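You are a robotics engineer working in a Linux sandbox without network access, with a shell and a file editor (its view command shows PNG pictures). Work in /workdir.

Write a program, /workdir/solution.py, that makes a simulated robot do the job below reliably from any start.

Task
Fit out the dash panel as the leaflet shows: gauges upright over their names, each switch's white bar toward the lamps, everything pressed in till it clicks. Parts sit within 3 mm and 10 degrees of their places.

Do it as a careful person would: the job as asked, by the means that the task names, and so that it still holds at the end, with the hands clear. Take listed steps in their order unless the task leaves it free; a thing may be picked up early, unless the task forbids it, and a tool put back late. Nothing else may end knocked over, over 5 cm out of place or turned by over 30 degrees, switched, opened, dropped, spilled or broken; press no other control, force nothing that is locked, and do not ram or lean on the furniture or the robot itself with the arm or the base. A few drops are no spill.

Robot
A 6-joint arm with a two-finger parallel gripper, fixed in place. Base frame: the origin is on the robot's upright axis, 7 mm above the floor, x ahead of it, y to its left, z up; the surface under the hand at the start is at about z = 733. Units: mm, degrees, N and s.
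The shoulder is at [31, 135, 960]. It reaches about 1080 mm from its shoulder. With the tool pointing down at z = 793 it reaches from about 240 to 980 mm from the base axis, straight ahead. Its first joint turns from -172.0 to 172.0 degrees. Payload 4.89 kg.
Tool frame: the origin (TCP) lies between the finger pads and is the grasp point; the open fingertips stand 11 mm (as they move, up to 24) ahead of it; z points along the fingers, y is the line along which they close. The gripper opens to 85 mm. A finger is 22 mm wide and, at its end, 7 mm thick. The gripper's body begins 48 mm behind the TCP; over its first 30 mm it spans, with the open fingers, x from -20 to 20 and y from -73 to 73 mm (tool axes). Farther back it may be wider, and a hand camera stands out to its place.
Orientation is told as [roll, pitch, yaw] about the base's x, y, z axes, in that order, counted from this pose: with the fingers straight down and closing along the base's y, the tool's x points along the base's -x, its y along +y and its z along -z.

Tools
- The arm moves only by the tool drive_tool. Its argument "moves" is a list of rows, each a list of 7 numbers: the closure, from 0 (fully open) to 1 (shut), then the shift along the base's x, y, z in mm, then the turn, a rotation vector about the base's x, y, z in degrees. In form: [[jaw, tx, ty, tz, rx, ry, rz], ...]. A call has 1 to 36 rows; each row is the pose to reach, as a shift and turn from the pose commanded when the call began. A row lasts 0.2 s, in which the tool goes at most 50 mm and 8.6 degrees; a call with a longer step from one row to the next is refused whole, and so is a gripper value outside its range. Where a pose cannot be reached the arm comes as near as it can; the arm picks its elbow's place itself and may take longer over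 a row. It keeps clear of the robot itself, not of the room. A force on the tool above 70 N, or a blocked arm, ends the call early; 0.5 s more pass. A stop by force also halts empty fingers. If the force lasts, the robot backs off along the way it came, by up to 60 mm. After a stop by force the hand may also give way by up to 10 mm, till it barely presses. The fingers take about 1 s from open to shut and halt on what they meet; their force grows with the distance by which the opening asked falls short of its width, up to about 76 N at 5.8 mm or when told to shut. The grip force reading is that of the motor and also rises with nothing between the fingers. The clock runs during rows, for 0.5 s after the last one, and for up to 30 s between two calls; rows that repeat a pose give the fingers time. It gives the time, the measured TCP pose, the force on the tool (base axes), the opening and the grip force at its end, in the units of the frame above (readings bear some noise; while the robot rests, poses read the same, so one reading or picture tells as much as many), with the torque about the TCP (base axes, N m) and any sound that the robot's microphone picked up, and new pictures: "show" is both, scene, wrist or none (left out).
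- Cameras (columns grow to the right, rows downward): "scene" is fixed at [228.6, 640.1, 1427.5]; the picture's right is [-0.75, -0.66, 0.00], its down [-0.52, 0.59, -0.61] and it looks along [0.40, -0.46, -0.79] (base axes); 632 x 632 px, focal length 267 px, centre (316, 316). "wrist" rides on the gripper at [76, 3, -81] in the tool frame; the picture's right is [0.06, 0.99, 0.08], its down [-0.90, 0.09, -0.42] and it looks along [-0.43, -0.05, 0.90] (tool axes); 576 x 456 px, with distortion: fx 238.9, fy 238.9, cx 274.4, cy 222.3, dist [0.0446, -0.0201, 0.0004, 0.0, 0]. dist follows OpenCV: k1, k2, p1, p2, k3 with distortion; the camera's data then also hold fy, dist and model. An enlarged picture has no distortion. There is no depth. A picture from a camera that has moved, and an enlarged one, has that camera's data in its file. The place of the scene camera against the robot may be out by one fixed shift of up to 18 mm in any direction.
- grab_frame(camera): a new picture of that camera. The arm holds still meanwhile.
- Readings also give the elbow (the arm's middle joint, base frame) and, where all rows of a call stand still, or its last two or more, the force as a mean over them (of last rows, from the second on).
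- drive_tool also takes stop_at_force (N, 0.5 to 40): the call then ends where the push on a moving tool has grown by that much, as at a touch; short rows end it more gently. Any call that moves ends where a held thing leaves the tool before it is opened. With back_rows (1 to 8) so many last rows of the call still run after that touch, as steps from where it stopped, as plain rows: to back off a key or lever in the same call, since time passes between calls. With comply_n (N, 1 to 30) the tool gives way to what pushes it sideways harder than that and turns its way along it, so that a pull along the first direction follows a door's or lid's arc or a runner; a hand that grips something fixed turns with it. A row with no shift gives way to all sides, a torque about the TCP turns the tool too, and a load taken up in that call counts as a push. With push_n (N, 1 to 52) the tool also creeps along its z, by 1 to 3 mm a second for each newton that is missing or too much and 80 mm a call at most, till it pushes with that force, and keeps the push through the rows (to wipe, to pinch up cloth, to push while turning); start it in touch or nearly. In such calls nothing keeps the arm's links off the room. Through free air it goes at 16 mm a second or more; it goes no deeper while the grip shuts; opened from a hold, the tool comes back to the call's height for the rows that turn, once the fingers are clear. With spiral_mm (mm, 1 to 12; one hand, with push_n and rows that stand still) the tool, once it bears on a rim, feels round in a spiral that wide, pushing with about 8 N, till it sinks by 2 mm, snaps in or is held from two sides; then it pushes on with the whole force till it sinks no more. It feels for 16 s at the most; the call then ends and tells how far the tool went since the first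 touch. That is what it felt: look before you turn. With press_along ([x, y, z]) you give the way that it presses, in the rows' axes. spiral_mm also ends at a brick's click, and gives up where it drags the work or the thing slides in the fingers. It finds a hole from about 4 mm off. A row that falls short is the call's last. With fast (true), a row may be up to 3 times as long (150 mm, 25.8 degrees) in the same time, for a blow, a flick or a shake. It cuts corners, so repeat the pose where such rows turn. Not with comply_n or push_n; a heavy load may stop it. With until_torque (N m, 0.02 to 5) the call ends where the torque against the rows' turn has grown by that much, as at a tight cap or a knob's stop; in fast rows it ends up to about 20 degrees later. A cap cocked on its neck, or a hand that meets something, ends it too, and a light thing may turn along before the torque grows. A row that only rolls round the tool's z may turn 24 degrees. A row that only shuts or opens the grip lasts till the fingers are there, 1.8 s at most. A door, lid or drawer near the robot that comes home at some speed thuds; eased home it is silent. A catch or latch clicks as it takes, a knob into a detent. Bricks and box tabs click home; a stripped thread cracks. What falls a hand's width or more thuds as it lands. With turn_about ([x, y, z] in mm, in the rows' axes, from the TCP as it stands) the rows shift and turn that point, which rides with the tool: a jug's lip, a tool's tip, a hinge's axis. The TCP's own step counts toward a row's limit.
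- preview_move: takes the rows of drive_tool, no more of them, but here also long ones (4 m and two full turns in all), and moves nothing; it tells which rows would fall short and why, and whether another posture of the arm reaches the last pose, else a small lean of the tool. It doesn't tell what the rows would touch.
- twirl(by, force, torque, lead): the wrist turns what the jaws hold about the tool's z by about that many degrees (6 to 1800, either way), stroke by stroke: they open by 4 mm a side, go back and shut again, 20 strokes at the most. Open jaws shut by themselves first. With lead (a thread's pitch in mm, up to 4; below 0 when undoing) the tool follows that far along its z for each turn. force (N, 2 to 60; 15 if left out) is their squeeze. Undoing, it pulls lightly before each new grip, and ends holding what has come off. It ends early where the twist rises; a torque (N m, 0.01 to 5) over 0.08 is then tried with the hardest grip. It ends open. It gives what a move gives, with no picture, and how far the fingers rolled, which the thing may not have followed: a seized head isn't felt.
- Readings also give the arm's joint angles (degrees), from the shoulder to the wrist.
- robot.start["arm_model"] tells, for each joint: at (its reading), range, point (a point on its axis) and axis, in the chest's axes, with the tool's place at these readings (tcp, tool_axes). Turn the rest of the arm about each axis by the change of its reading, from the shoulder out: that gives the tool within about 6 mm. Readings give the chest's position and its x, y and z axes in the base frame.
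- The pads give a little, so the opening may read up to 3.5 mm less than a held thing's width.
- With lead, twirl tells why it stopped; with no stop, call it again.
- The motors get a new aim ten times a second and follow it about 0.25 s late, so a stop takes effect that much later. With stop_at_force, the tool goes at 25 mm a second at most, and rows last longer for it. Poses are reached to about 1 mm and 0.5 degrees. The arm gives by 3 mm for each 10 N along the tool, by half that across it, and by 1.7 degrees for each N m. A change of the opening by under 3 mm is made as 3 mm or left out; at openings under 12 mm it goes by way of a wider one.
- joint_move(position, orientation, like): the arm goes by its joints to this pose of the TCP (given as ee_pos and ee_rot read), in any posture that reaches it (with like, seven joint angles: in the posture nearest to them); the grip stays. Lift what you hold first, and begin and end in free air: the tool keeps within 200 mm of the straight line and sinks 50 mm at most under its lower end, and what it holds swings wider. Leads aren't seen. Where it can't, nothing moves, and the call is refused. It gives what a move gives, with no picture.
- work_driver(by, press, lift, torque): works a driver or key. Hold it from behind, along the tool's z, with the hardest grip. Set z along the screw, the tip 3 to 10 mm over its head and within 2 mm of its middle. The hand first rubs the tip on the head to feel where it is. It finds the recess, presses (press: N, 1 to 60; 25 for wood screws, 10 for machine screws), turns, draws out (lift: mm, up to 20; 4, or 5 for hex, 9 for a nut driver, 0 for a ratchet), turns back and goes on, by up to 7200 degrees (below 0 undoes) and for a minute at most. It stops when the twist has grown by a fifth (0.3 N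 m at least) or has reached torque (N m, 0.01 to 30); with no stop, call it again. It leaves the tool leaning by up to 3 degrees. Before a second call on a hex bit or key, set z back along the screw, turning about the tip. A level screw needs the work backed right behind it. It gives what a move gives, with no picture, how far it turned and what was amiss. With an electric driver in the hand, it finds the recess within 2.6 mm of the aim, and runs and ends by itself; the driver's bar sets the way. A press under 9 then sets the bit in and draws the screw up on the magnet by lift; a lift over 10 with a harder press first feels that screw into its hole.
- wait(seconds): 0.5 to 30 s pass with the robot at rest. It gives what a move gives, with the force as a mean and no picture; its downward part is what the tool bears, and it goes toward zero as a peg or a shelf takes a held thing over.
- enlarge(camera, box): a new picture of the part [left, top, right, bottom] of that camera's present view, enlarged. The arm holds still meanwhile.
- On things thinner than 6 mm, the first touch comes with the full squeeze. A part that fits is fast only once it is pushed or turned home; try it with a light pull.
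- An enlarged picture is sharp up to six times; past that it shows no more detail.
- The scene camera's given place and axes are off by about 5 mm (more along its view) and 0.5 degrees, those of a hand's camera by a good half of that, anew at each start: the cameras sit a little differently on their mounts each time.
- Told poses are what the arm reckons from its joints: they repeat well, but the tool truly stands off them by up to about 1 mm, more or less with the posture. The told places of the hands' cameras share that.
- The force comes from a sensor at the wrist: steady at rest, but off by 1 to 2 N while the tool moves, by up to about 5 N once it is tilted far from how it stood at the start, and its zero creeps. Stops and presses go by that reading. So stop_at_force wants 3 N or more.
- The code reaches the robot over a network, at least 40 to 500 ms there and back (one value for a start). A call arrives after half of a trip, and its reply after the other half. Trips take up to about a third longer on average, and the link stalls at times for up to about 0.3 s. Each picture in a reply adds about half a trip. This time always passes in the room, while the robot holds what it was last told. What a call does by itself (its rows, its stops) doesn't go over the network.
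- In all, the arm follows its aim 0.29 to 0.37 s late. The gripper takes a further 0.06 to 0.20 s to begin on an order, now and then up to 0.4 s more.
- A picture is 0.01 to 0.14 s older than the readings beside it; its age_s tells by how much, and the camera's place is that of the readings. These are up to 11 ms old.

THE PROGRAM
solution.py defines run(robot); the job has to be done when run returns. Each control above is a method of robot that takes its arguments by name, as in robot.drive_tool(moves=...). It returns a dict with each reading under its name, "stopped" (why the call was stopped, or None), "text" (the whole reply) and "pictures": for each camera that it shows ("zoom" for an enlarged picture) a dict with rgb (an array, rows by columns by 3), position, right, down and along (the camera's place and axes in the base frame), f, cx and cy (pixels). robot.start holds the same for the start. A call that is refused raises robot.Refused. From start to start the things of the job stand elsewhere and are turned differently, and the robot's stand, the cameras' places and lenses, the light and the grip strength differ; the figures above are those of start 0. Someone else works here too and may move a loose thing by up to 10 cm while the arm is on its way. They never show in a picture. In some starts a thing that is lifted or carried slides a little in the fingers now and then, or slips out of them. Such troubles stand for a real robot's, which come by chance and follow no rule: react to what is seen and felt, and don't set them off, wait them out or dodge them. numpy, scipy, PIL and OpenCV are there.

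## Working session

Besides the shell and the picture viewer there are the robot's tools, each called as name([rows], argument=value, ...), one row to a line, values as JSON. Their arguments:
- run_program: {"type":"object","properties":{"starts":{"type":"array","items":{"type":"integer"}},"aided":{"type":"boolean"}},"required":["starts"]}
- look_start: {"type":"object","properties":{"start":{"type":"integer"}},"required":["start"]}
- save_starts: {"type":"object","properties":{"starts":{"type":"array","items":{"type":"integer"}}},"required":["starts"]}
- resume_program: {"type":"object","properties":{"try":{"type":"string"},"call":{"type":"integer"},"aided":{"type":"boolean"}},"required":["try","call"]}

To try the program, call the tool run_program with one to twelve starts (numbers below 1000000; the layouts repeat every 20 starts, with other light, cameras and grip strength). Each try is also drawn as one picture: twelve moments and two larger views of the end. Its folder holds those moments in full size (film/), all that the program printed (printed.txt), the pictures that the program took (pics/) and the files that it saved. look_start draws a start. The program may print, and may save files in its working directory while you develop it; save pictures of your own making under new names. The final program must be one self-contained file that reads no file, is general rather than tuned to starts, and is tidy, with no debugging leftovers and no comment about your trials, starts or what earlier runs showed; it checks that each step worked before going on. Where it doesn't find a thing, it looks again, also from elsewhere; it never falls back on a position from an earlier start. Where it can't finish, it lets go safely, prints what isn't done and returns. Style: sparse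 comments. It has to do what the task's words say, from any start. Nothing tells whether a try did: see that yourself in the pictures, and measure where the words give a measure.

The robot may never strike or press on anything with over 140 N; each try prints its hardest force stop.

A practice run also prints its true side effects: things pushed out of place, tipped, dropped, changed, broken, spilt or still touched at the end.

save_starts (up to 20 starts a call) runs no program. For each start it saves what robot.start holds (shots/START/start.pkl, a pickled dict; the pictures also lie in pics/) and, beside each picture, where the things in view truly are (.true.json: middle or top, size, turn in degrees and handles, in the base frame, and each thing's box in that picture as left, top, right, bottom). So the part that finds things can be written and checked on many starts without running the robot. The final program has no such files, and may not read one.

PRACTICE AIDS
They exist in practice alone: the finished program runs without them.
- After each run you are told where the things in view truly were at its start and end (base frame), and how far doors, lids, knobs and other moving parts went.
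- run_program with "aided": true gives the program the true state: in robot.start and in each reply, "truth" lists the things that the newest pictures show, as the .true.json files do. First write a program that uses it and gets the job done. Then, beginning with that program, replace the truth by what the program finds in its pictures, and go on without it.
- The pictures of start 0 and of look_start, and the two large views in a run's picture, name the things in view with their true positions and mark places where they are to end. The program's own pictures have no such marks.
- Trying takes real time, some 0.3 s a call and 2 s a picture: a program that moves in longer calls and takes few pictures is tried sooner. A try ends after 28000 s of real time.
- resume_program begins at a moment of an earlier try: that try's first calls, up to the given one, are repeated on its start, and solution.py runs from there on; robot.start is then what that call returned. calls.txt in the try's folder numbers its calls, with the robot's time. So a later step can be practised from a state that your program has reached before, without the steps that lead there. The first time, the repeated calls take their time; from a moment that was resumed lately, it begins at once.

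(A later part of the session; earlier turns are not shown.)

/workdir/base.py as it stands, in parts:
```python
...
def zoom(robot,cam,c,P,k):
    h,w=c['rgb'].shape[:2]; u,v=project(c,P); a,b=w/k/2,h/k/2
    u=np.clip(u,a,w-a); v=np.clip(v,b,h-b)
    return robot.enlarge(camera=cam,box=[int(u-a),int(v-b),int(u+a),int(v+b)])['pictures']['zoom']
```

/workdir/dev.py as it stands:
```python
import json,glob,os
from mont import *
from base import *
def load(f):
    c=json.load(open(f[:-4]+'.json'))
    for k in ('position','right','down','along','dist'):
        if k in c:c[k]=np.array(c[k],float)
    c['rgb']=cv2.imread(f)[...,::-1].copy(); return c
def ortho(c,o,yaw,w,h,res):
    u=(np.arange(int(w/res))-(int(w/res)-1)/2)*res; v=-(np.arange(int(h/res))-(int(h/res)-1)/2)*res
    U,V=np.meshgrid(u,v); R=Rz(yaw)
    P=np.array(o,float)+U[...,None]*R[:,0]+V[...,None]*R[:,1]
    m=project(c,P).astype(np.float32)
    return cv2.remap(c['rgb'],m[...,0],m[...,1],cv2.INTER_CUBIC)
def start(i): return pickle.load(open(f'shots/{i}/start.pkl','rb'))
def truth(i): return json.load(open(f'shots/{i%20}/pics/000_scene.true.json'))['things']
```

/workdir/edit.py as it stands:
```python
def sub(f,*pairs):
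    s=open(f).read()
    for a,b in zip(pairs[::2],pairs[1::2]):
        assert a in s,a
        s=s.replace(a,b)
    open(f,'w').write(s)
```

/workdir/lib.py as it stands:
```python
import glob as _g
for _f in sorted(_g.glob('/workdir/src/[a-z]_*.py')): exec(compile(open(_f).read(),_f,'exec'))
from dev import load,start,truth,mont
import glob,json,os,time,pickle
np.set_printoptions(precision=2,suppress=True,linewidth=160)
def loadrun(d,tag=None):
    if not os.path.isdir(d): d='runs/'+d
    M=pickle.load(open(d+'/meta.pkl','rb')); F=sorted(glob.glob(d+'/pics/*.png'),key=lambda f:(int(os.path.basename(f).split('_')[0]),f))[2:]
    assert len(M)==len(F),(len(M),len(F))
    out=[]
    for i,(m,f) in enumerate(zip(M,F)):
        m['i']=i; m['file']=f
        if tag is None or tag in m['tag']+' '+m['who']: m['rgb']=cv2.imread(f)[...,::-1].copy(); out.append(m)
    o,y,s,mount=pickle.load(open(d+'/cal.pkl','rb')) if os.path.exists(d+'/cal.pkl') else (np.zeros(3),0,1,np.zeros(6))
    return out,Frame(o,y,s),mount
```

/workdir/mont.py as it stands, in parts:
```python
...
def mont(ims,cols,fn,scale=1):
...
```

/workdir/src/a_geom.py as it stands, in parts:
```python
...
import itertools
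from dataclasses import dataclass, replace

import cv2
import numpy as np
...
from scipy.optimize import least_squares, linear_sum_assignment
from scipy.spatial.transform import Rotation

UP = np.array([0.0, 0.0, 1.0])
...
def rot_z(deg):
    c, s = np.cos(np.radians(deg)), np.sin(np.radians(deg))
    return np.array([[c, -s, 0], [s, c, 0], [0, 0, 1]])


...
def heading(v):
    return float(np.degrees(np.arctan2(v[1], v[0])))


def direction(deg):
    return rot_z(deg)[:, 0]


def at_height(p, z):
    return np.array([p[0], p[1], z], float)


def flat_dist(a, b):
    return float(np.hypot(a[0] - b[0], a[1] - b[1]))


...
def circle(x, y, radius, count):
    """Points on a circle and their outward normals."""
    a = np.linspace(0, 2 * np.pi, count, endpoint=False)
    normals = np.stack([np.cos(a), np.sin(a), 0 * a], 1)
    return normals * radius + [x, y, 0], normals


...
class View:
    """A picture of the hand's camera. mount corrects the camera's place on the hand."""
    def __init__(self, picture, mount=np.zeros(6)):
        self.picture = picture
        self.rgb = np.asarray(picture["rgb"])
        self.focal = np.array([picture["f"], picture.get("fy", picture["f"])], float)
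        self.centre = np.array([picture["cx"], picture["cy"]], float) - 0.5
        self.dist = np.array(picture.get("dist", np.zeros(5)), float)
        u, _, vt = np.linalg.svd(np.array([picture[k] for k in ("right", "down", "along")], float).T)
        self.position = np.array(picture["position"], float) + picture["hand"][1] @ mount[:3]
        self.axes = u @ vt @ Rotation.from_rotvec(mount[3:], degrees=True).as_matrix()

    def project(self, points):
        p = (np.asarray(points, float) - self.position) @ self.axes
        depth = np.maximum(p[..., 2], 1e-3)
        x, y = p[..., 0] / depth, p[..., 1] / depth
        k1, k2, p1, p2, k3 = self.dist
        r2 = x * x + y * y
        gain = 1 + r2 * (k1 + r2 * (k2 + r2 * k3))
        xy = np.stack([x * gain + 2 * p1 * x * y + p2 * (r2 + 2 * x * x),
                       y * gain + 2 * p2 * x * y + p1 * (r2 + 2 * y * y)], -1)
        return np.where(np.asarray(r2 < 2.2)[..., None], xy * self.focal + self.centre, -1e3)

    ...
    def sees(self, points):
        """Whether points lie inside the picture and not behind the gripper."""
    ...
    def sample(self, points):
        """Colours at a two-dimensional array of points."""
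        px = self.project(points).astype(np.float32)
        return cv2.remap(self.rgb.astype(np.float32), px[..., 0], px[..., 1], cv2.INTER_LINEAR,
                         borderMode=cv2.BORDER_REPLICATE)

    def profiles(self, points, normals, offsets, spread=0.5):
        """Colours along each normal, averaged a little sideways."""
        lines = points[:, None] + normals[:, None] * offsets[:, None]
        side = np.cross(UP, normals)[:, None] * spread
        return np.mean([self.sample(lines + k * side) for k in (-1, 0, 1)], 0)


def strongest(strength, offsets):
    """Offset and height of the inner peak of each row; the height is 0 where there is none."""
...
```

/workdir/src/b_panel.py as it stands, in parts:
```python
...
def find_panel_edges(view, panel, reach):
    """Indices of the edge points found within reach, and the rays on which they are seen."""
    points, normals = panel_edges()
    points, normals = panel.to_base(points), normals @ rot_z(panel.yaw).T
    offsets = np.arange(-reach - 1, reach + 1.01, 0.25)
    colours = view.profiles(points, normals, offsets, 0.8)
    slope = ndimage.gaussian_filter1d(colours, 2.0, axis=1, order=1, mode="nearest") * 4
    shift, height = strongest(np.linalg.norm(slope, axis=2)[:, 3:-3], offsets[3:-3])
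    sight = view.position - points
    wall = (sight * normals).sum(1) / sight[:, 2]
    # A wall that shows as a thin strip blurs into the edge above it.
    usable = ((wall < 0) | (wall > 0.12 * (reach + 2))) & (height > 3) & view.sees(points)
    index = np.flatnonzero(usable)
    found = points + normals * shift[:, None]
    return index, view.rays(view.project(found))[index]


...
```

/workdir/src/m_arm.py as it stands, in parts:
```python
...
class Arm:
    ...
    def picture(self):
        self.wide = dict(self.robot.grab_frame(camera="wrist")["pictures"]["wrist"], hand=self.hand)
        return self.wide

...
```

View /workdir/v/a.png

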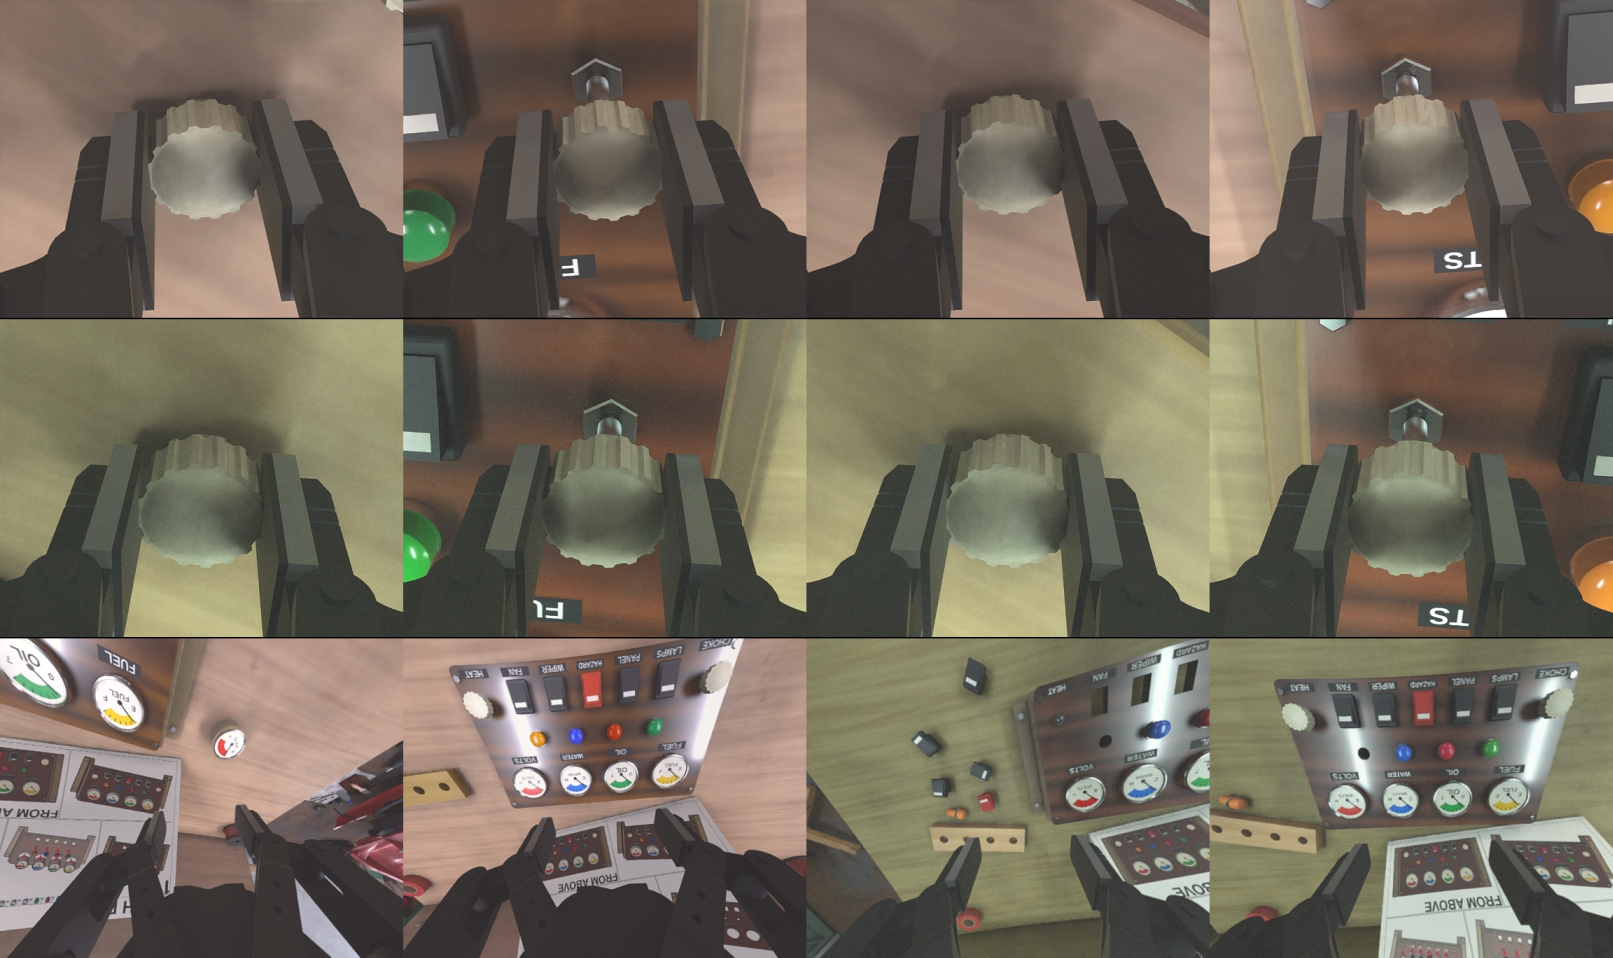

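```bash
cd /workdir; cat > src/c_parts.py <<'E'
# ---------------------------------------------------------------- the parts

def lathe(*profile):
    """Corners of a round solid, from (radius, height) pairs."""
    return np.vstack([circle(0, 0, r, 28)[0] + UP * z for r, z in profile])


def slab(width, length, low, high, rise=0.0):
    return np.array([(i * width / 2, j * length / 2, z) for i in (-1, 1) for j in (-1, 1)
                     for z in (low, high + rise * (j > 0))])


class Kind:
    """A kind of part at nominal size: convex solids on a foot at the origin, and prints on top.

    Its own y points to the top of a dial or to the bar of a switch. sunk is the depth of the foot
    under the panel's face when fitted, and grip is the height of the fingertips over the foot.
    """

    def __init__(self, name, colour, sunk, grip, solids, prints=()):
        self.name, self.colour, self.sunk, self.grip = name, colour, sunk, grip
        self.corners = np.vstack([corners for corners, _ in solids])
        self.width, self.length, self.height = np.ptp(self.corners, axis=0)
        self.round = not prints
        self.planes, edges, spots = [], [], []
        spread = np.random.default_rng(0)
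        for corners, paint in solids:
            hull = ConvexHull(corners)
            self.planes.append(np.unique(hull.equations.round(5), axis=0))
            for face, (triangle, normal) in enumerate(zip(corners[hull.simplices], hull.equations[:, :3])):
                area = np.linalg.norm(np.cross(*(triangle[1:] - triangle[0]))) / 2
                count = int(area / (self.width / 7) ** 2 + spread.random()) if paint else 0
                spots += [(p, normal, paint) for p in spread.dirichlet([1, 1, 1], count) @ triangle]
                for k, other in enumerate(hull.neighbors[face]):
                    if other > face and normal @ hull.equations[other, :3] < 0.9999:
                        edges += self.edge(*np.delete(triangle, k, 0), normal, hull.equations[other, :3])
        for border, inside, paint in prints:
            for a, b in zip(border, np.roll(border, 1, 0)):
                edges += self.edge(a, b, UP, UP)
            spots += [(p, UP, paint) for p in inside]
        self.edges = np.array(edges).transpose(1, 0, 2)
        self.spots, self.spot_normals, self.paints = (np.array(column) for column in zip(*spots))

    def __str__(self):
        return f"{self.colour} {self.name}"

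    @staticmethod
    def edge(a, b, normal, other):
        length = np.linalg.norm(b - a)
        count = max(1, round(length / 2.2))
        return [(a + (b - a) * (i + 0.5) / count, (b - a) / length, normal, other) for i in range(count)]

    def across(self, spin):
        return self.width if spin % 180 else self.length

    def hidden(self, points, eye):
        hidden = np.zeros(len(points), bool)
        for planes in self.planes:
            outside = points @ planes[:, :3].T + planes[:, 3] + 0.05
            rate = (eye - points) @ planes[:, :3].T + 1e-9
            enter = np.where(rate < 0, -outside / rate, 0).max(1, initial=0)
            hidden |= enter < np.where(rate > 0, -outside / rate, 1).min(1)
        return hidden

    def outline(self, eye):
        """Points and tangents of the edges that show from the eye."""
        points, tangents, first, second = self.edges
        sight = unit(eye - points)
        a, b, bend = (first * sight).sum(1), (second * sight).sum(1), (first * second).sum(1)
        index = np.flatnonzero((a * b < 0) | ((a > 0.1) & (b > 0.1) & ((bend < 0.6) | (bend > 0.9999))))
        index = index[~self.hidden(points[index], eye)]
        curved = ((bend > 0.6) & (bend < 0.9999))[index, None]
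        return points[index], np.where(curved, unit(np.cross((first + second)[index], sight[index])), tangents[index])

    def surface(self, eye):
        """Points and paints of the surface that shows from the eye."""
        index = np.flatnonzero((unit(eye - self.spots) * self.spot_normals).sum(1) > 0.3)
        index = index[~self.hidden(self.spots[index], eye)]
        return self.spots[index], self.paints[index]


def gauge_kind(colour, can):
    def arc(radius, first, last, count):
        return np.array([direction(a) * radius + UP * (can + 10.5) for a in np.linspace(first, last, count)])

    solids = [(lathe((25.2, 0), (25.2, can)), "grey"), (lathe((29, can), (29, can + 9), (27.8, can + 10.5)), None)]
    dial = arc(26, 0, 350, 36), np.vstack([arc(r, 165, 375, 12) for r in (20, 23)]), "white"
    band = (np.vstack([arc(14, 35, 145, 10), arc(23.5, 145, 35, 16)]),
            np.vstack([arc(r, 40, 130, 10) for r in (16, 18.5)]), colour)
    return Kind("gauge", colour, can, can + 1.2, solids, [dial, band])


def lamp_kind(colour):
    dome = lathe((9.8, 24), (9.8, 31), (8.6, 33.6), (5, 35.4), (1, 36))
    return Kind("lamp", colour, 20, 21.5,
                [(lathe((7.3, 0), (7.3, 20)), colour), (lathe((10.5, 20), (10.5, 24)), None), (dome, colour)])


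def switch_kind(colour):
    def on_rocker(xs, ys):
        return np.array([(x, y, 30.7 + 0.2 * y) for x, y in zip(xs, ys)])

    solids = [(slab(18, 27, 0, 19), colour), (slab(24, 33.5, 19, 27), colour), (slab(18, 26, 27, 28.1, 5.2), colour)]
    bar = on_rocker((-7, 7, 7, -7), (5, 5, 11, 11)), on_rocker(range(-5, 6), [7, 9] * 6), "white"
    return Kind("switch", colour, 19, 20.5, solids, [bar])


COLOURS = ("yellow", "red", "blue", "green")
GAUGES = {colour: gauge_kind(colour, can) for colour, can in zip(COLOURS, (30, 34, 38, 42))}
LAMPS = {colour: lamp_kind(colour) for colour in COLOURS}
SWITCHES = {colour: switch_kind(colour) for colour in ("black", "red")}
KNOB = Kind("knob", "cream", -3, 6, [(lathe((8.5, 0), (8.5, 7)), "cream"), (lathe((12.6, 7), (12.6, 21)), "cream")])


@dataclass(eq=False)
class Part:
    """A part, or the place for one."""
    kind: Kind
    foot: np.ndarray
    axes: np.ndarray
    scale: float
    score: float = 0.0

    @property
    def yaw(self):
        return heading(self.axes[:, 0])

    @property
    def tilt(self):
        return float(np.degrees(np.arccos(np.clip(self.axes[2, 2], -1, 1))))

    @property
    def middle(self):
        return self.to_base(UP * self.kind.height / 2)

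    @property
    def corners(self):
        return self.to_base(self.kind.corners)

    def to_base(self, local):
        return local * self.scale @ self.axes.T + self.foot

    def to_local(self, points):
        return (points - self.foot) @ self.axes / self.scale

    def moved(self, shift=0.0, turn=np.eye(3), about=None):
        about = self.middle if about is None else about
        return replace(self, foot=about + turn @ (self.foot - about) + shift, axes=turn @ self.axes)

    def resting_on(self, z):
        return self.moved(UP * (z - self.corners[:, 2].min()))

    def outline(self, view):
        points, tangents = self.kind.outline(self.to_local(view.position))
        return self.to_base(points), tangents @ self.axes.T

    def surface(self, view):
        points, paints = self.kind.surface(self.to_local(view.position))
        return self.to_base(points), paints


E
cat > src/d_see.py <<'E'
# ---------------------------------------------------------------- seeing the parts

def find_part_edges(view, part, reach):
    """For each edge point in sight: the point, its normal, the offset of the edge seen, and its contrast."""
    points, tangents = part.outline(view)
    seen = view.sees(points)
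    points, tangents = points[seen], tangents[seen]
    if not seen.any():
        return points, tangents, np.zeros(0), np.zeros(0)
    normals = unit(np.cross(tangents, view.position - points))
    step = max(view.pixel_size(part.middle) / 2, 0.12)
    offsets = np.arange(-int(reach / step) - 5, int(reach / step) + 6) * step
    level = np.sqrt(view.profiles(points, normals, tangents, offsets))
    slope = ndimage.gaussian_filter1d(level, 1.6, axis=1, order=1, mode="nearest")
    contrast = 7 * np.linalg.norm(slope, axis=2) / (1 + (offsets / reach) ** 2)
    return points, normals, *strongest(contrast[:, 3:-3], offsets[3:-3])


def fit_part(views, part, reaches, slack, axes=np.eye(3)):
    """Moves the part onto the edges seen. slack limits its shifts (mm) and turns (degrees) along axes."""
    slack = np.r_[slack[:3], np.radians(slack[3:])]
    total = np.zeros(6)
    for reach in reaches:
        found = [find_part_edges(view, part, reach) for view in views]
        points, normals, offset, contrast = (np.concatenate(column) for column in zip(*found))
        effect = np.hstack([normals @ axes, np.cross(points - part.middle, normals) @ axes]) * slack
        change = np.zeros(6)
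        for spread in reach * np.array([1, 0.5, 0.25, 0.25]):
            weight = np.minimum(contrast / 2, 1) / (1 + ((offset - effect @ change) / spread) ** 2)
            weighted = effect.T * weight
            change = np.linalg.solve(weighted @ effect + np.eye(6), weighted @ offset - total)
        total += change
        step = change * slack
        part = part.moved(axes @ step[:3], Rotation.from_rotvec(axes @ step[3:]).as_matrix())
    return part


E
python3 - <<'E'
from edit import sub
sub('src/a_geom.py','from scipy.spatial.transform','from scipy.spatial import ConvexHull\nfrom scipy.spatial.transform',
'def at_height','''def unit(v):
    return v / np.maximum(np.linalg.norm(v, axis=-1, keepdims=True), 1e-9)


def at_height''',
'''def profiles(self, points, normals, offsets, spread=0.5):''','''def pixel_size(self, point):
        return float((point - self.position) @ self.axes[:, 2] / self.focal[0])

    def profiles(self, points, normals, tangents, offsets):''','side = np.cross(UP, normals)[:, None] * spread','side = tangents[:, None] * 0.7',
'self.rgb = np.asarray(picture["rgb"])','self.rgb = np.asarray(picture["rgb"])',
'cv2.remap(self.rgb.astype(np.float32),','cv2.remap(self.image,','''    def project(self''','''    @cached_property
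    def image(self):
        return cv2.GaussianBlur(self.rgb.astype(np.float32), (0, 0), 0.5)

    def project(self''','from dataclasses import dataclass, replace\n','from dataclasses import dataclass, replace\nfrom functools import cached_property\n')
sub('src/b_panel.py','view.profiles(points, normals, offsets, 0.8)','view.profiles(points, normals, np.cross(UP, normals), offsets)')
E
cat >> lib.py <<'E'
COL={'fuel':'yellow','oil':'green','water':'blue','volts':'red','orange':'yellow'}
def tparts(T,panel):
    out=[]; S=panel.scale; table=panel.origin[2]-66*S
    for t in T or []:
        w=t['name'].split(); c=COL.get(w[0],w[0])
        k={'gauge':GAUGES,'lamp':LAMPS,'switch':SWITCHES,'knob':{'cream':KNOB}}.get(w[-1],{}).get(c)
        if k:
            z=t['foot_top_z'][0]
            for zz in (table,table+8*S):
                if abs(z-zz)<2.5: z=zz
            p=Part(k,at_height(t['centre'],z),rot_z(t['yaw']),S); p.t=t; out.append(p)
    return out
def overlay(v,parts,centre=None,span=None,size=450,gain=1.0):
    if centre is None: im=v.rgb.copy(); k=1; o=np.zeros(2)
    else:
        k=size/(span/v.pixel_size(centre)); o=size/2-v.project(centre)*k
        im=cv2.warpAffine(v.rgb,np.array([[k,0,o[0]],[0,k,o[1]]]),(size,size),flags=cv2.INTER_CUBIC)
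    im=(im*float(gain)).clip(0,255).astype(np.uint8)
    for p in parts:
        P,_=p.outline(v)
        for q,s in zip(v.project(P)*k+o,v.sees(P)): cv2.circle(im,(int(round(q[0])),int(round(q[1]))),1 if centre is not None else 0,(0,255,255) if s else (255,0,255),-1)
    return im
E
cat > t1.py <<'E'
from lib import *
S=.9845;T=732.8
cal=pickle.load(open('runs/006_start0/cal.pkl','rb'))[1]; v0=View(cal); camR=cal['hand'][1].T@v0.axes; camP=(v0.position-cal['hand'][0])@cal['hand'][1]
mount=np.r_[camR@[2.52,-.72,1.92],-.01,-.31,-.18]
F=sorted(glob.glob('runs/004_start0/pics/*zoom.png'))
I=[]
for i,k,p,yaw in ((1,KNOB,[522,640,T],0),(2,GAUGES['red'],[644,635,T],-104),(3,SWITCHES['red'],[621,-151,T],-76),(4,SWITCHES['black'],[568,19,T],-64),(5,LAMPS['red'],[838,33,T+7.9],0)):
    c=load(F[i]); A=np.array([c['right'],c['down'],c['along']]).T@camR.T; c['hand']=(c['position']-A@camP,A,85)
    v=View(c,mount); q=Part(k,np.array(p,float),rot_z(yaw),S); r=fit_part([v],q,(2,1,.7),[1,1,.5,.5,.5,2]); print(k,r.foot-q.foot,r.yaw-yaw)
    I.append(overlay(v,[r],r.middle,k.width*.8+28,gain=1.5))
M,panel,mount=loadrun('007_start1','hover')
for tag in ('blue gauge','red switch','blue lamp'):
    m=[m for m in M if tag in m['tag']][0]; v=View(m,mount); q=min(tparts(m['truth'],panel),key=lambda p:flat_dist(p.foot,m['hand'][0]))
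    r=fit_part([v],q,(2,1,.7),[9,9,0,0,0,9]); print(q.kind,r.foot-q.foot,r.yaw-q.yaw); I.append(overlay(v,[r],r.middle,q.kind.width+34,gain=1.2))
mont(I,4,'v/a.png')
E
python3 t1.py
```

```text
cream knob [0.57 0.13 0.26] -0.020471128482146377
red gauge [-0.44 -0.42 -0.  ] -0.10602315751950186
red switch [ 0.09 -0.55  0.03] -0.09519999646335009
black switch [0.19 0.08 0.1 ] 0.9237560730850234
red lamp [-0.05 -0.07  0.03] 0.01571057101799687
blue gauge [1.11 0.33 0.  ] 1.384355131311267
red switch [-0.   -0.53  0.  ] -0.1670828325005118
blue lamp [-0.01 -0.07  0.  ] -0.12493702843330823
```

View /workdir/v/a.png

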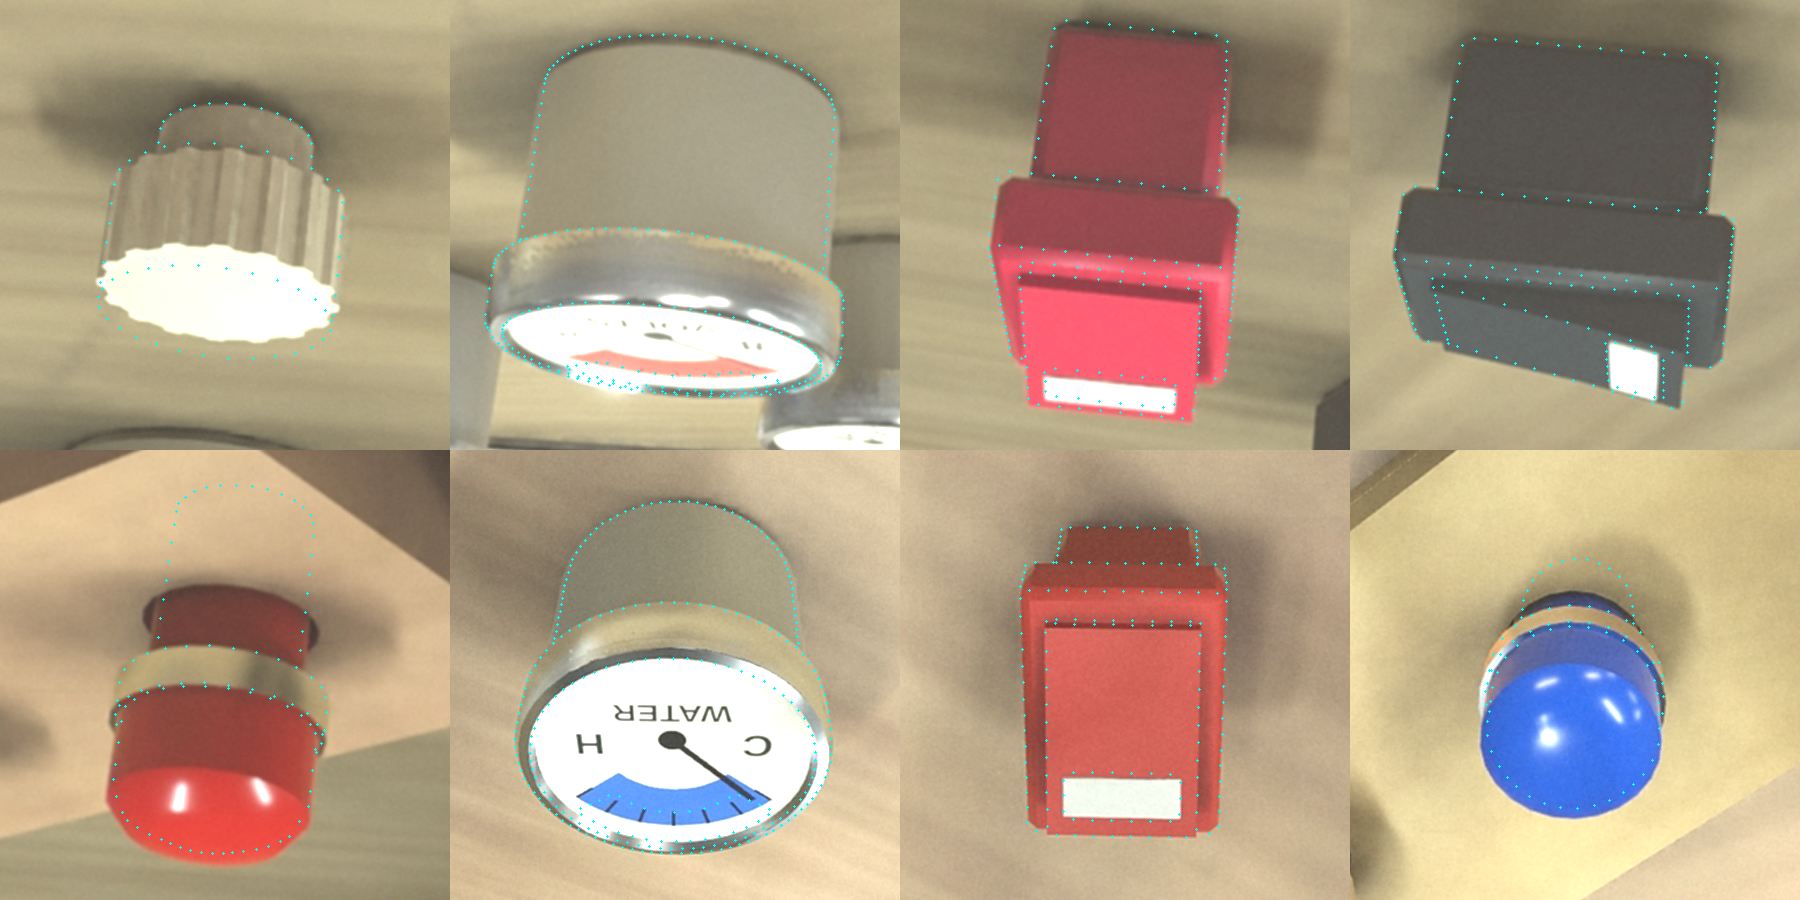

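```bash
cd /workdir && ls && wc -l src/* && cat src/a_geom.py src/b_panel.py
```

```text
base.py
dev.py
edit.py
exp1.py
exp2.py
exp_common.py
fitmodel.py
lib.py
mont.py
pics
rec.py
runs
shots
showfit.py
solution.py
src
start0
summ.py
t1.py
v
  192 src/a_geom.py
   89 src/b_panel.py
  161 src/c_parts.py
   37 src/d_see.py
  106 src/l_room.py
   96 src/m_arm.py
  681 total
"""Fits out the dash panel: gauges and lamps first, then switches and knobs."""
import itertools
from dataclasses import dataclass, replace
from functools import cached_property

import cv2
import numpy as np
from scipy import ndimage
from scipy.optimize import least_squares, linear_sum_assignment
from scipy.spatial import ConvexHull
from scipy.spatial.transform import Rotation

UP = np.array([0.0, 0.0, 1.0])


# ---------------------------------------------------------------- geometry

def rot_z(deg):
    c, s = np.cos(np.radians(deg)), np.sin(np.radians(deg))
    return np.array([[c, -s, 0], [s, c, 0], [0, 0, 1]])


def rot_y(deg):
    c, s = np.cos(np.radians(deg)), np.sin(np.radians(deg))
    return np.array([[c, 0, s], [0, 1, 0], [-s, 0, c]])


def wrap(deg):
    return (deg + 180.0) % 360.0 - 180.0


def heading(v):
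    return float(np.degrees(np.arctan2(v[1], v[0])))


def direction(deg):
    return rot_z(deg)[:, 0]


def unit(v):
    return v / np.maximum(np.linalg.norm(v, axis=-1, keepdims=True), 1e-9)


def at_height(p, z):
    return np.array([p[0], p[1], z], float)


def flat_dist(a, b):
    return float(np.hypot(a[0] - b[0], a[1] - b[1]))


def tip_reach(gap):
    """How far the fingertips stand ahead of the TCP: they swing on links as they close."""
    return float(np.sqrt(57.5 ** 2 - (gap / 2 - 5.6) ** 2)) - 33.2


def circle(x, y, radius, count):
    """Points on a circle and their outward normals."""
    a = np.linspace(0, 2 * np.pi, count, endpoint=False)
    normals = np.stack([np.cos(a), np.sin(a), 0 * a], 1)
    return normals * radius + [x, y, 0], normals


def rectangle(x, y, width, depth, step, corner):
    """Points on the straight parts of a rectangle and their outward normals."""
    points, normals = [], []
    for n in np.array([[1, 0, 0], [-1, 0, 0], [0, 1, 0], [0, -1, 0]], float):
        out, half = (width / 2, depth / 2) if n[0] else (depth / 2, width / 2)
        half -= corner
        for t in np.linspace(-half, half, int(2 * half / step) + 1):
            points.append(n * out + np.cross(UP, n) * t + [x, y, 0])
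            normals.append(n)
    return np.array(points), np.array(normals)


@dataclass
class Frame:
    """A level frame with a scale: the place of the panel or of a part."""
    origin: np.ndarray
    yaw: float
    scale: float = 1.0

    def to_base(self, local):
        return np.asarray(local, float) * self.scale @ rot_z(self.yaw).T + self.origin

    def to_local(self, points):
        return (np.asarray(points, float) - self.origin) @ rot_z(self.yaw) / self.scale

    def grid(self, width, depth, step):
        u = np.arange(-(width // (2 * step)), width // (2 * step) + 1) * step
        v = np.arange(-(depth // (2 * step)), depth // (2 * step) + 1) * step
        uu, vv = np.meshgrid(u, v)
        return self.to_base(np.dstack([uu, vv, 0 * uu]))


class View:
    """A picture of the hand's camera. mount corrects the camera's place on the hand."""

    def __init__(self, picture, mount=np.zeros(6)):
        self.picture = picture
        self.rgb = np.asarray(picture["rgb"])
        self.focal = np.array([picture["f"], picture.get("fy", picture["f"])], float)
        self.centre = np.array([picture["cx"], picture["cy"]], float) - 0.5
        self.dist = np.array(picture.get("dist", np.zeros(5)), float)
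        u, _, vt = np.linalg.svd(np.array([picture[k] for k in ("right", "down", "along")], float).T)
        self.position = np.array(picture["position"], float) + picture["hand"][1] @ mount[:3]
        self.axes = u @ vt @ Rotation.from_rotvec(mount[3:], degrees=True).as_matrix()

    @cached_property
    def image(self):
        return cv2.GaussianBlur(self.rgb.astype(np.float32), (0, 0), 0.5)

    def project(self, points):
        p = (np.asarray(points, float) - self.position) @ self.axes
        depth = np.maximum(p[..., 2], 1e-3)
        x, y = p[..., 0] / depth, p[..., 1] / depth
        k1, k2, p1, p2, k3 = self.dist
        r2 = x * x + y * y
        gain = 1 + r2 * (k1 + r2 * (k2 + r2 * k3))
        xy = np.stack([x * gain + 2 * p1 * x * y + p2 * (r2 + 2 * x * x),
                       y * gain + 2 * p2 * x * y + p1 * (r2 + 2 * y * y)], -1)
        return np.where(np.asarray(r2 < 2.2)[..., None], xy * self.focal + self.centre, -1e3)

    def rays(self, pixels):
        """Directions of pixels in the camera's own axes."""
        xy = ((np.asarray(pixels, float) - self.centre) / self.focal).reshape(-1, 1, 2)
        xy = cv2.undistortPoints(xy, np.eye(3), self.dist).reshape(-1, 2)
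        return np.column_stack([xy, np.ones(len(xy))])

    def meet_level(self, rays, z):
        d = rays @ self.axes.T
        return self.position + d * ((z - self.position[2]) / d[:, 2])[:, None]

    def sees(self, points):
        """Whether points lie inside the picture and not behind the gripper."""
        px = self.project(points)
        seen = ((px > 1) & (px < np.array(self.rgb.shape[1::-1]) - 2)).all(-1)
        tcp, axes, gap = self.picture["hand"]
        eye = (self.position - tcp) @ axes
        ray = (np.asarray(points, float) - tcp) @ axes - eye
        for x, inner, outer, end in ((12, 2, 16, 2), (-12, 2, 16, 2), (20, 14, 35, -38)):
            share = (x - eye[0]) / np.minimum(ray[..., 0], -1e-6)
            y, z = np.abs(eye[1] + share * ray[..., 1]), eye[2] + share * ray[..., 2]
            finger = (y > gap / 2 - inner) & (y < gap / 2 + outer) & (z < tip_reach(gap) + end)
            seen &= ~((finger | (z < -35)) & (share < 1))
        return seen

    def sample(self, points):
        """Colours at a two-dimensional array of points."""
        px = self.project(points).astype(np.float32)
        return cv2.remap(self.image, px[..., 0], px[..., 1], cv2.INTER_LINEAR,
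                         borderMode=cv2.BORDER_REPLICATE)

    def pixel_size(self, point):
        return float((point - self.position) @ self.axes[:, 2] / self.focal[0])

    def profiles(self, points, normals, tangents, offsets):
        """Colours along each normal, averaged a little sideways."""
        lines = points[:, None] + normals[:, None] * offsets[:, None]
        side = tangents[:, None] * 0.7
        return np.mean([self.sample(lines + k * side) for k in (-1, 0, 1)], 0)


def strongest(strength, offsets):
    """Offset and height of the inner peak of each row; the height is 0 where there is none."""
    inner = strength[:, 1:-1]
    peaks = np.where((inner >= strength[:, :-2]) & (inner > strength[:, 2:]), inner, 0)
    rows, k = np.arange(len(strength)), peaks.argmax(1) + 1
    a, b, c = (strength[rows, k + i] for i in (-1, 0, 1))
    fine = np.clip(0.5 * (a - c) / np.minimum(a - 2 * b + c, -1e-9), -0.5, 0.5)
    return offsets[k] + fine * (offsets[1] - offsets[0]), peaks.max(1)


def edge_field(image, floor):
    """Edge directions of a colour image as doubled angles, of length near 1 on clear edges."""
    level = cv2.GaussianBlur(np.log(image + 15), (0, 0), 0.7)
    gx, gy = cv2.Sobel(level, -1, 1, 0) / 8, cv2.Sobel(level, -1, 0, 1) / 8
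    xx, yy, xy = (gx * gx).sum(2), (gy * gy).sum(2), (gx * gy).sum(2)
    return np.dstack([xx - yy, 2 * xy]) / (xx + yy + floor ** 2)[..., None]


def edge_match(field, points, normals):
    """How well an outline, given in cells, fits the edges at each cell."""
    half = int(np.abs(points[:, :2]).max()) + 2
    kernel = np.zeros((2 * half + 1, 2 * half + 1, 2), np.float32)
    cols, rows = (np.round(points[:, :2]).astype(int) + half).T
    nx, ny = normals[:, 0], normals[:, 1]
    np.add.at(kernel, (rows, cols), np.column_stack([nx * nx - ny * ny, 2 * nx * ny]) / len(points))
    return sum(cv2.filter2D(field[..., i], -1, kernel[..., i], borderType=cv2.BORDER_CONSTANT)
               for i in (0, 1))


# ---------------------------------------------------------------- the panel

# Nominal sizes in mm. Panel frame: x to the reader's right, y toward the gauges, z = 0 on its face.
PANEL_SIZE = (340.0, 200.0)
PANEL_HEIGHT = 66.0
GAUGE_SEATS = [(78.0 * i, 50.0) for i in (-1.5, -0.5, 0.5, 1.5)]
LAMP_SEATS = [(56.0 * i, -19.0) for i in (-1.5, -0.5, 0.5, 1.5)]
SWITCH_SEATS = [(46.0 * i, -67.0) for i in (-2, -1, 0, 1, 2)]
KNOB_SEATS = [(-142.0, -60.0), (142.0, -60.0)]
GAUGE_HOLE, LAMP_HOLE, SWITCH_HOLE = 52.4, 16.0, (19.4, 28.4)
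SPINDLE_HEIGHT = 16.0
ROUGH_FACE_Z = 803.0


def panel_edges():
    """Points on the edges of the panel's face, with normals that point away from the wood."""
    holes = [circle(*s, GAUGE_HOLE / 2, 40) for s in GAUGE_SEATS]
    holes += [circle(*s, LAMP_HOLE / 2, 16) for s in LAMP_SEATS]
    holes += [rectangle(*s, *SWITCH_HOLE, 3.0, 2.5) for s in SWITCH_SEATS]
    points, normals = rectangle(0, 0, *PANEL_SIZE, 6.0, 18.0)
    return (np.vstack([p for p, _ in holes] + [points]),
            np.vstack([-n for _, n in holes] + [normals]))


def spot_panel(view):
    """The best rough place of the panel in one picture, and its score."""
    step = 2.5
    ahead = view.meet_level(view.rays([view.centre * [1, 0.8]]), ROUGH_FACE_Z)[0]
    grid = Frame(ahead, 0.0).grid(1100, 1100, step)
    field = edge_field(view.sample(grid), 0.04) * view.sees(grid)[..., None]
    field = cv2.GaussianBlur(field, (0, 0), 0.7)
    points, normals = panel_edges()

    def match(yaw, scale):
        turn = rot_z(yaw).T
        score = edge_match(field, points @ turn * scale / step, normals @ turn)
        cell = np.unravel_index(score.argmax(), score.shape)
        return float(score[cell]), Frame(grid[cell], yaw, scale)

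    facing = heading(ahead) - 90
    tries = [match(facing + a, s) for a in range(-75, 76, 3) for s in (0.92, 0.98, 1.04, 1.1)]
    best = [frame for _, frame in sorted(tries, key=lambda t: -t[0])[:3]]
    return max((match(f.yaw + a, f.scale + s) for f in best for a in (-1, 0, 1) for s in (-0.02, 0, 0.02)),
               key=lambda t: t[0])


def find_panel_edges(view, panel, reach):
    """Indices of the edge points found within reach, and the rays on which they are seen."""
    points, normals = panel_edges()
    points, normals = panel.to_base(points), normals @ rot_z(panel.yaw).T
    offsets = np.arange(-reach - 1, reach + 1.01, 0.25)
    colours = view.profiles(points, normals, np.cross(UP, normals), offsets)
    slope = ndimage.gaussian_filter1d(colours, 2.0, axis=1, order=1, mode="nearest") * 4
    shift, height = strongest(np.linalg.norm(slope, axis=2)[:, 3:-3], offsets[3:-3])
    sight = view.position - points
    wall = (sight * normals).sum(1) / sight[:, 2]
    # A wall that shows as a thin strip blurs into the edge above it.
    usable = ((wall < 0) | (wall > 0.12 * (reach + 2))) & (height > 3) & view.sees(points)
    index = np.flatnonzero(usable)
    found = points + normals * shift[:, None]
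    return index, view.rays(view.project(found))[index]


def fit_panel(pictures, panel, mount, reaches, free_mount):
    """Fits the panel, and if asked the camera's mount, to the pictures.

    Also gives the share of the found edge points that agree with the fit.
    """
    points, normals = panel_edges()
    first = np.r_[panel.origin, panel.yaw, panel.scale, mount]
    # With the hand upright, pictures cannot tell the camera's height on it from the panel's.
    slack = np.array([100, 100, 20, 30, 0.3, 4, 4, 0, 0.5, 0.5, 0.5]) * (free_mount | np.isin(range(11), (0, 1, 3, 4)))

    def misfit(change, edges):
        x = first + change * slack
        frame, out = Frame(x[:3], x[3], x[4]), []
        for picture, (index, rays) in zip(pictures, edges):
            local = frame.to_local(View(picture, x[5:]).meet_level(rays, x[2]))
            out.append(((local - points[index]) * normals[index]).sum(1))
        return np.concatenate(out + [0.2 * change])

    x, change = first, np.zeros(11)
    for reach in reaches:
        edges = [find_panel_edges(View(p, x[5:]), Frame(x[:3], x[3], x[4]), reach) for p in pictures]
        fit = least_squares(misfit, change, args=(edges,), loss="cauchy", f_scale=reach / 5, ftol=1e-4)
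        x, change = first + fit.x * slack, fit.x
    return Frame(x[:3], x[3], x[4]), x[5:], float(np.mean(np.abs(fit.fun) < 0.5))
```

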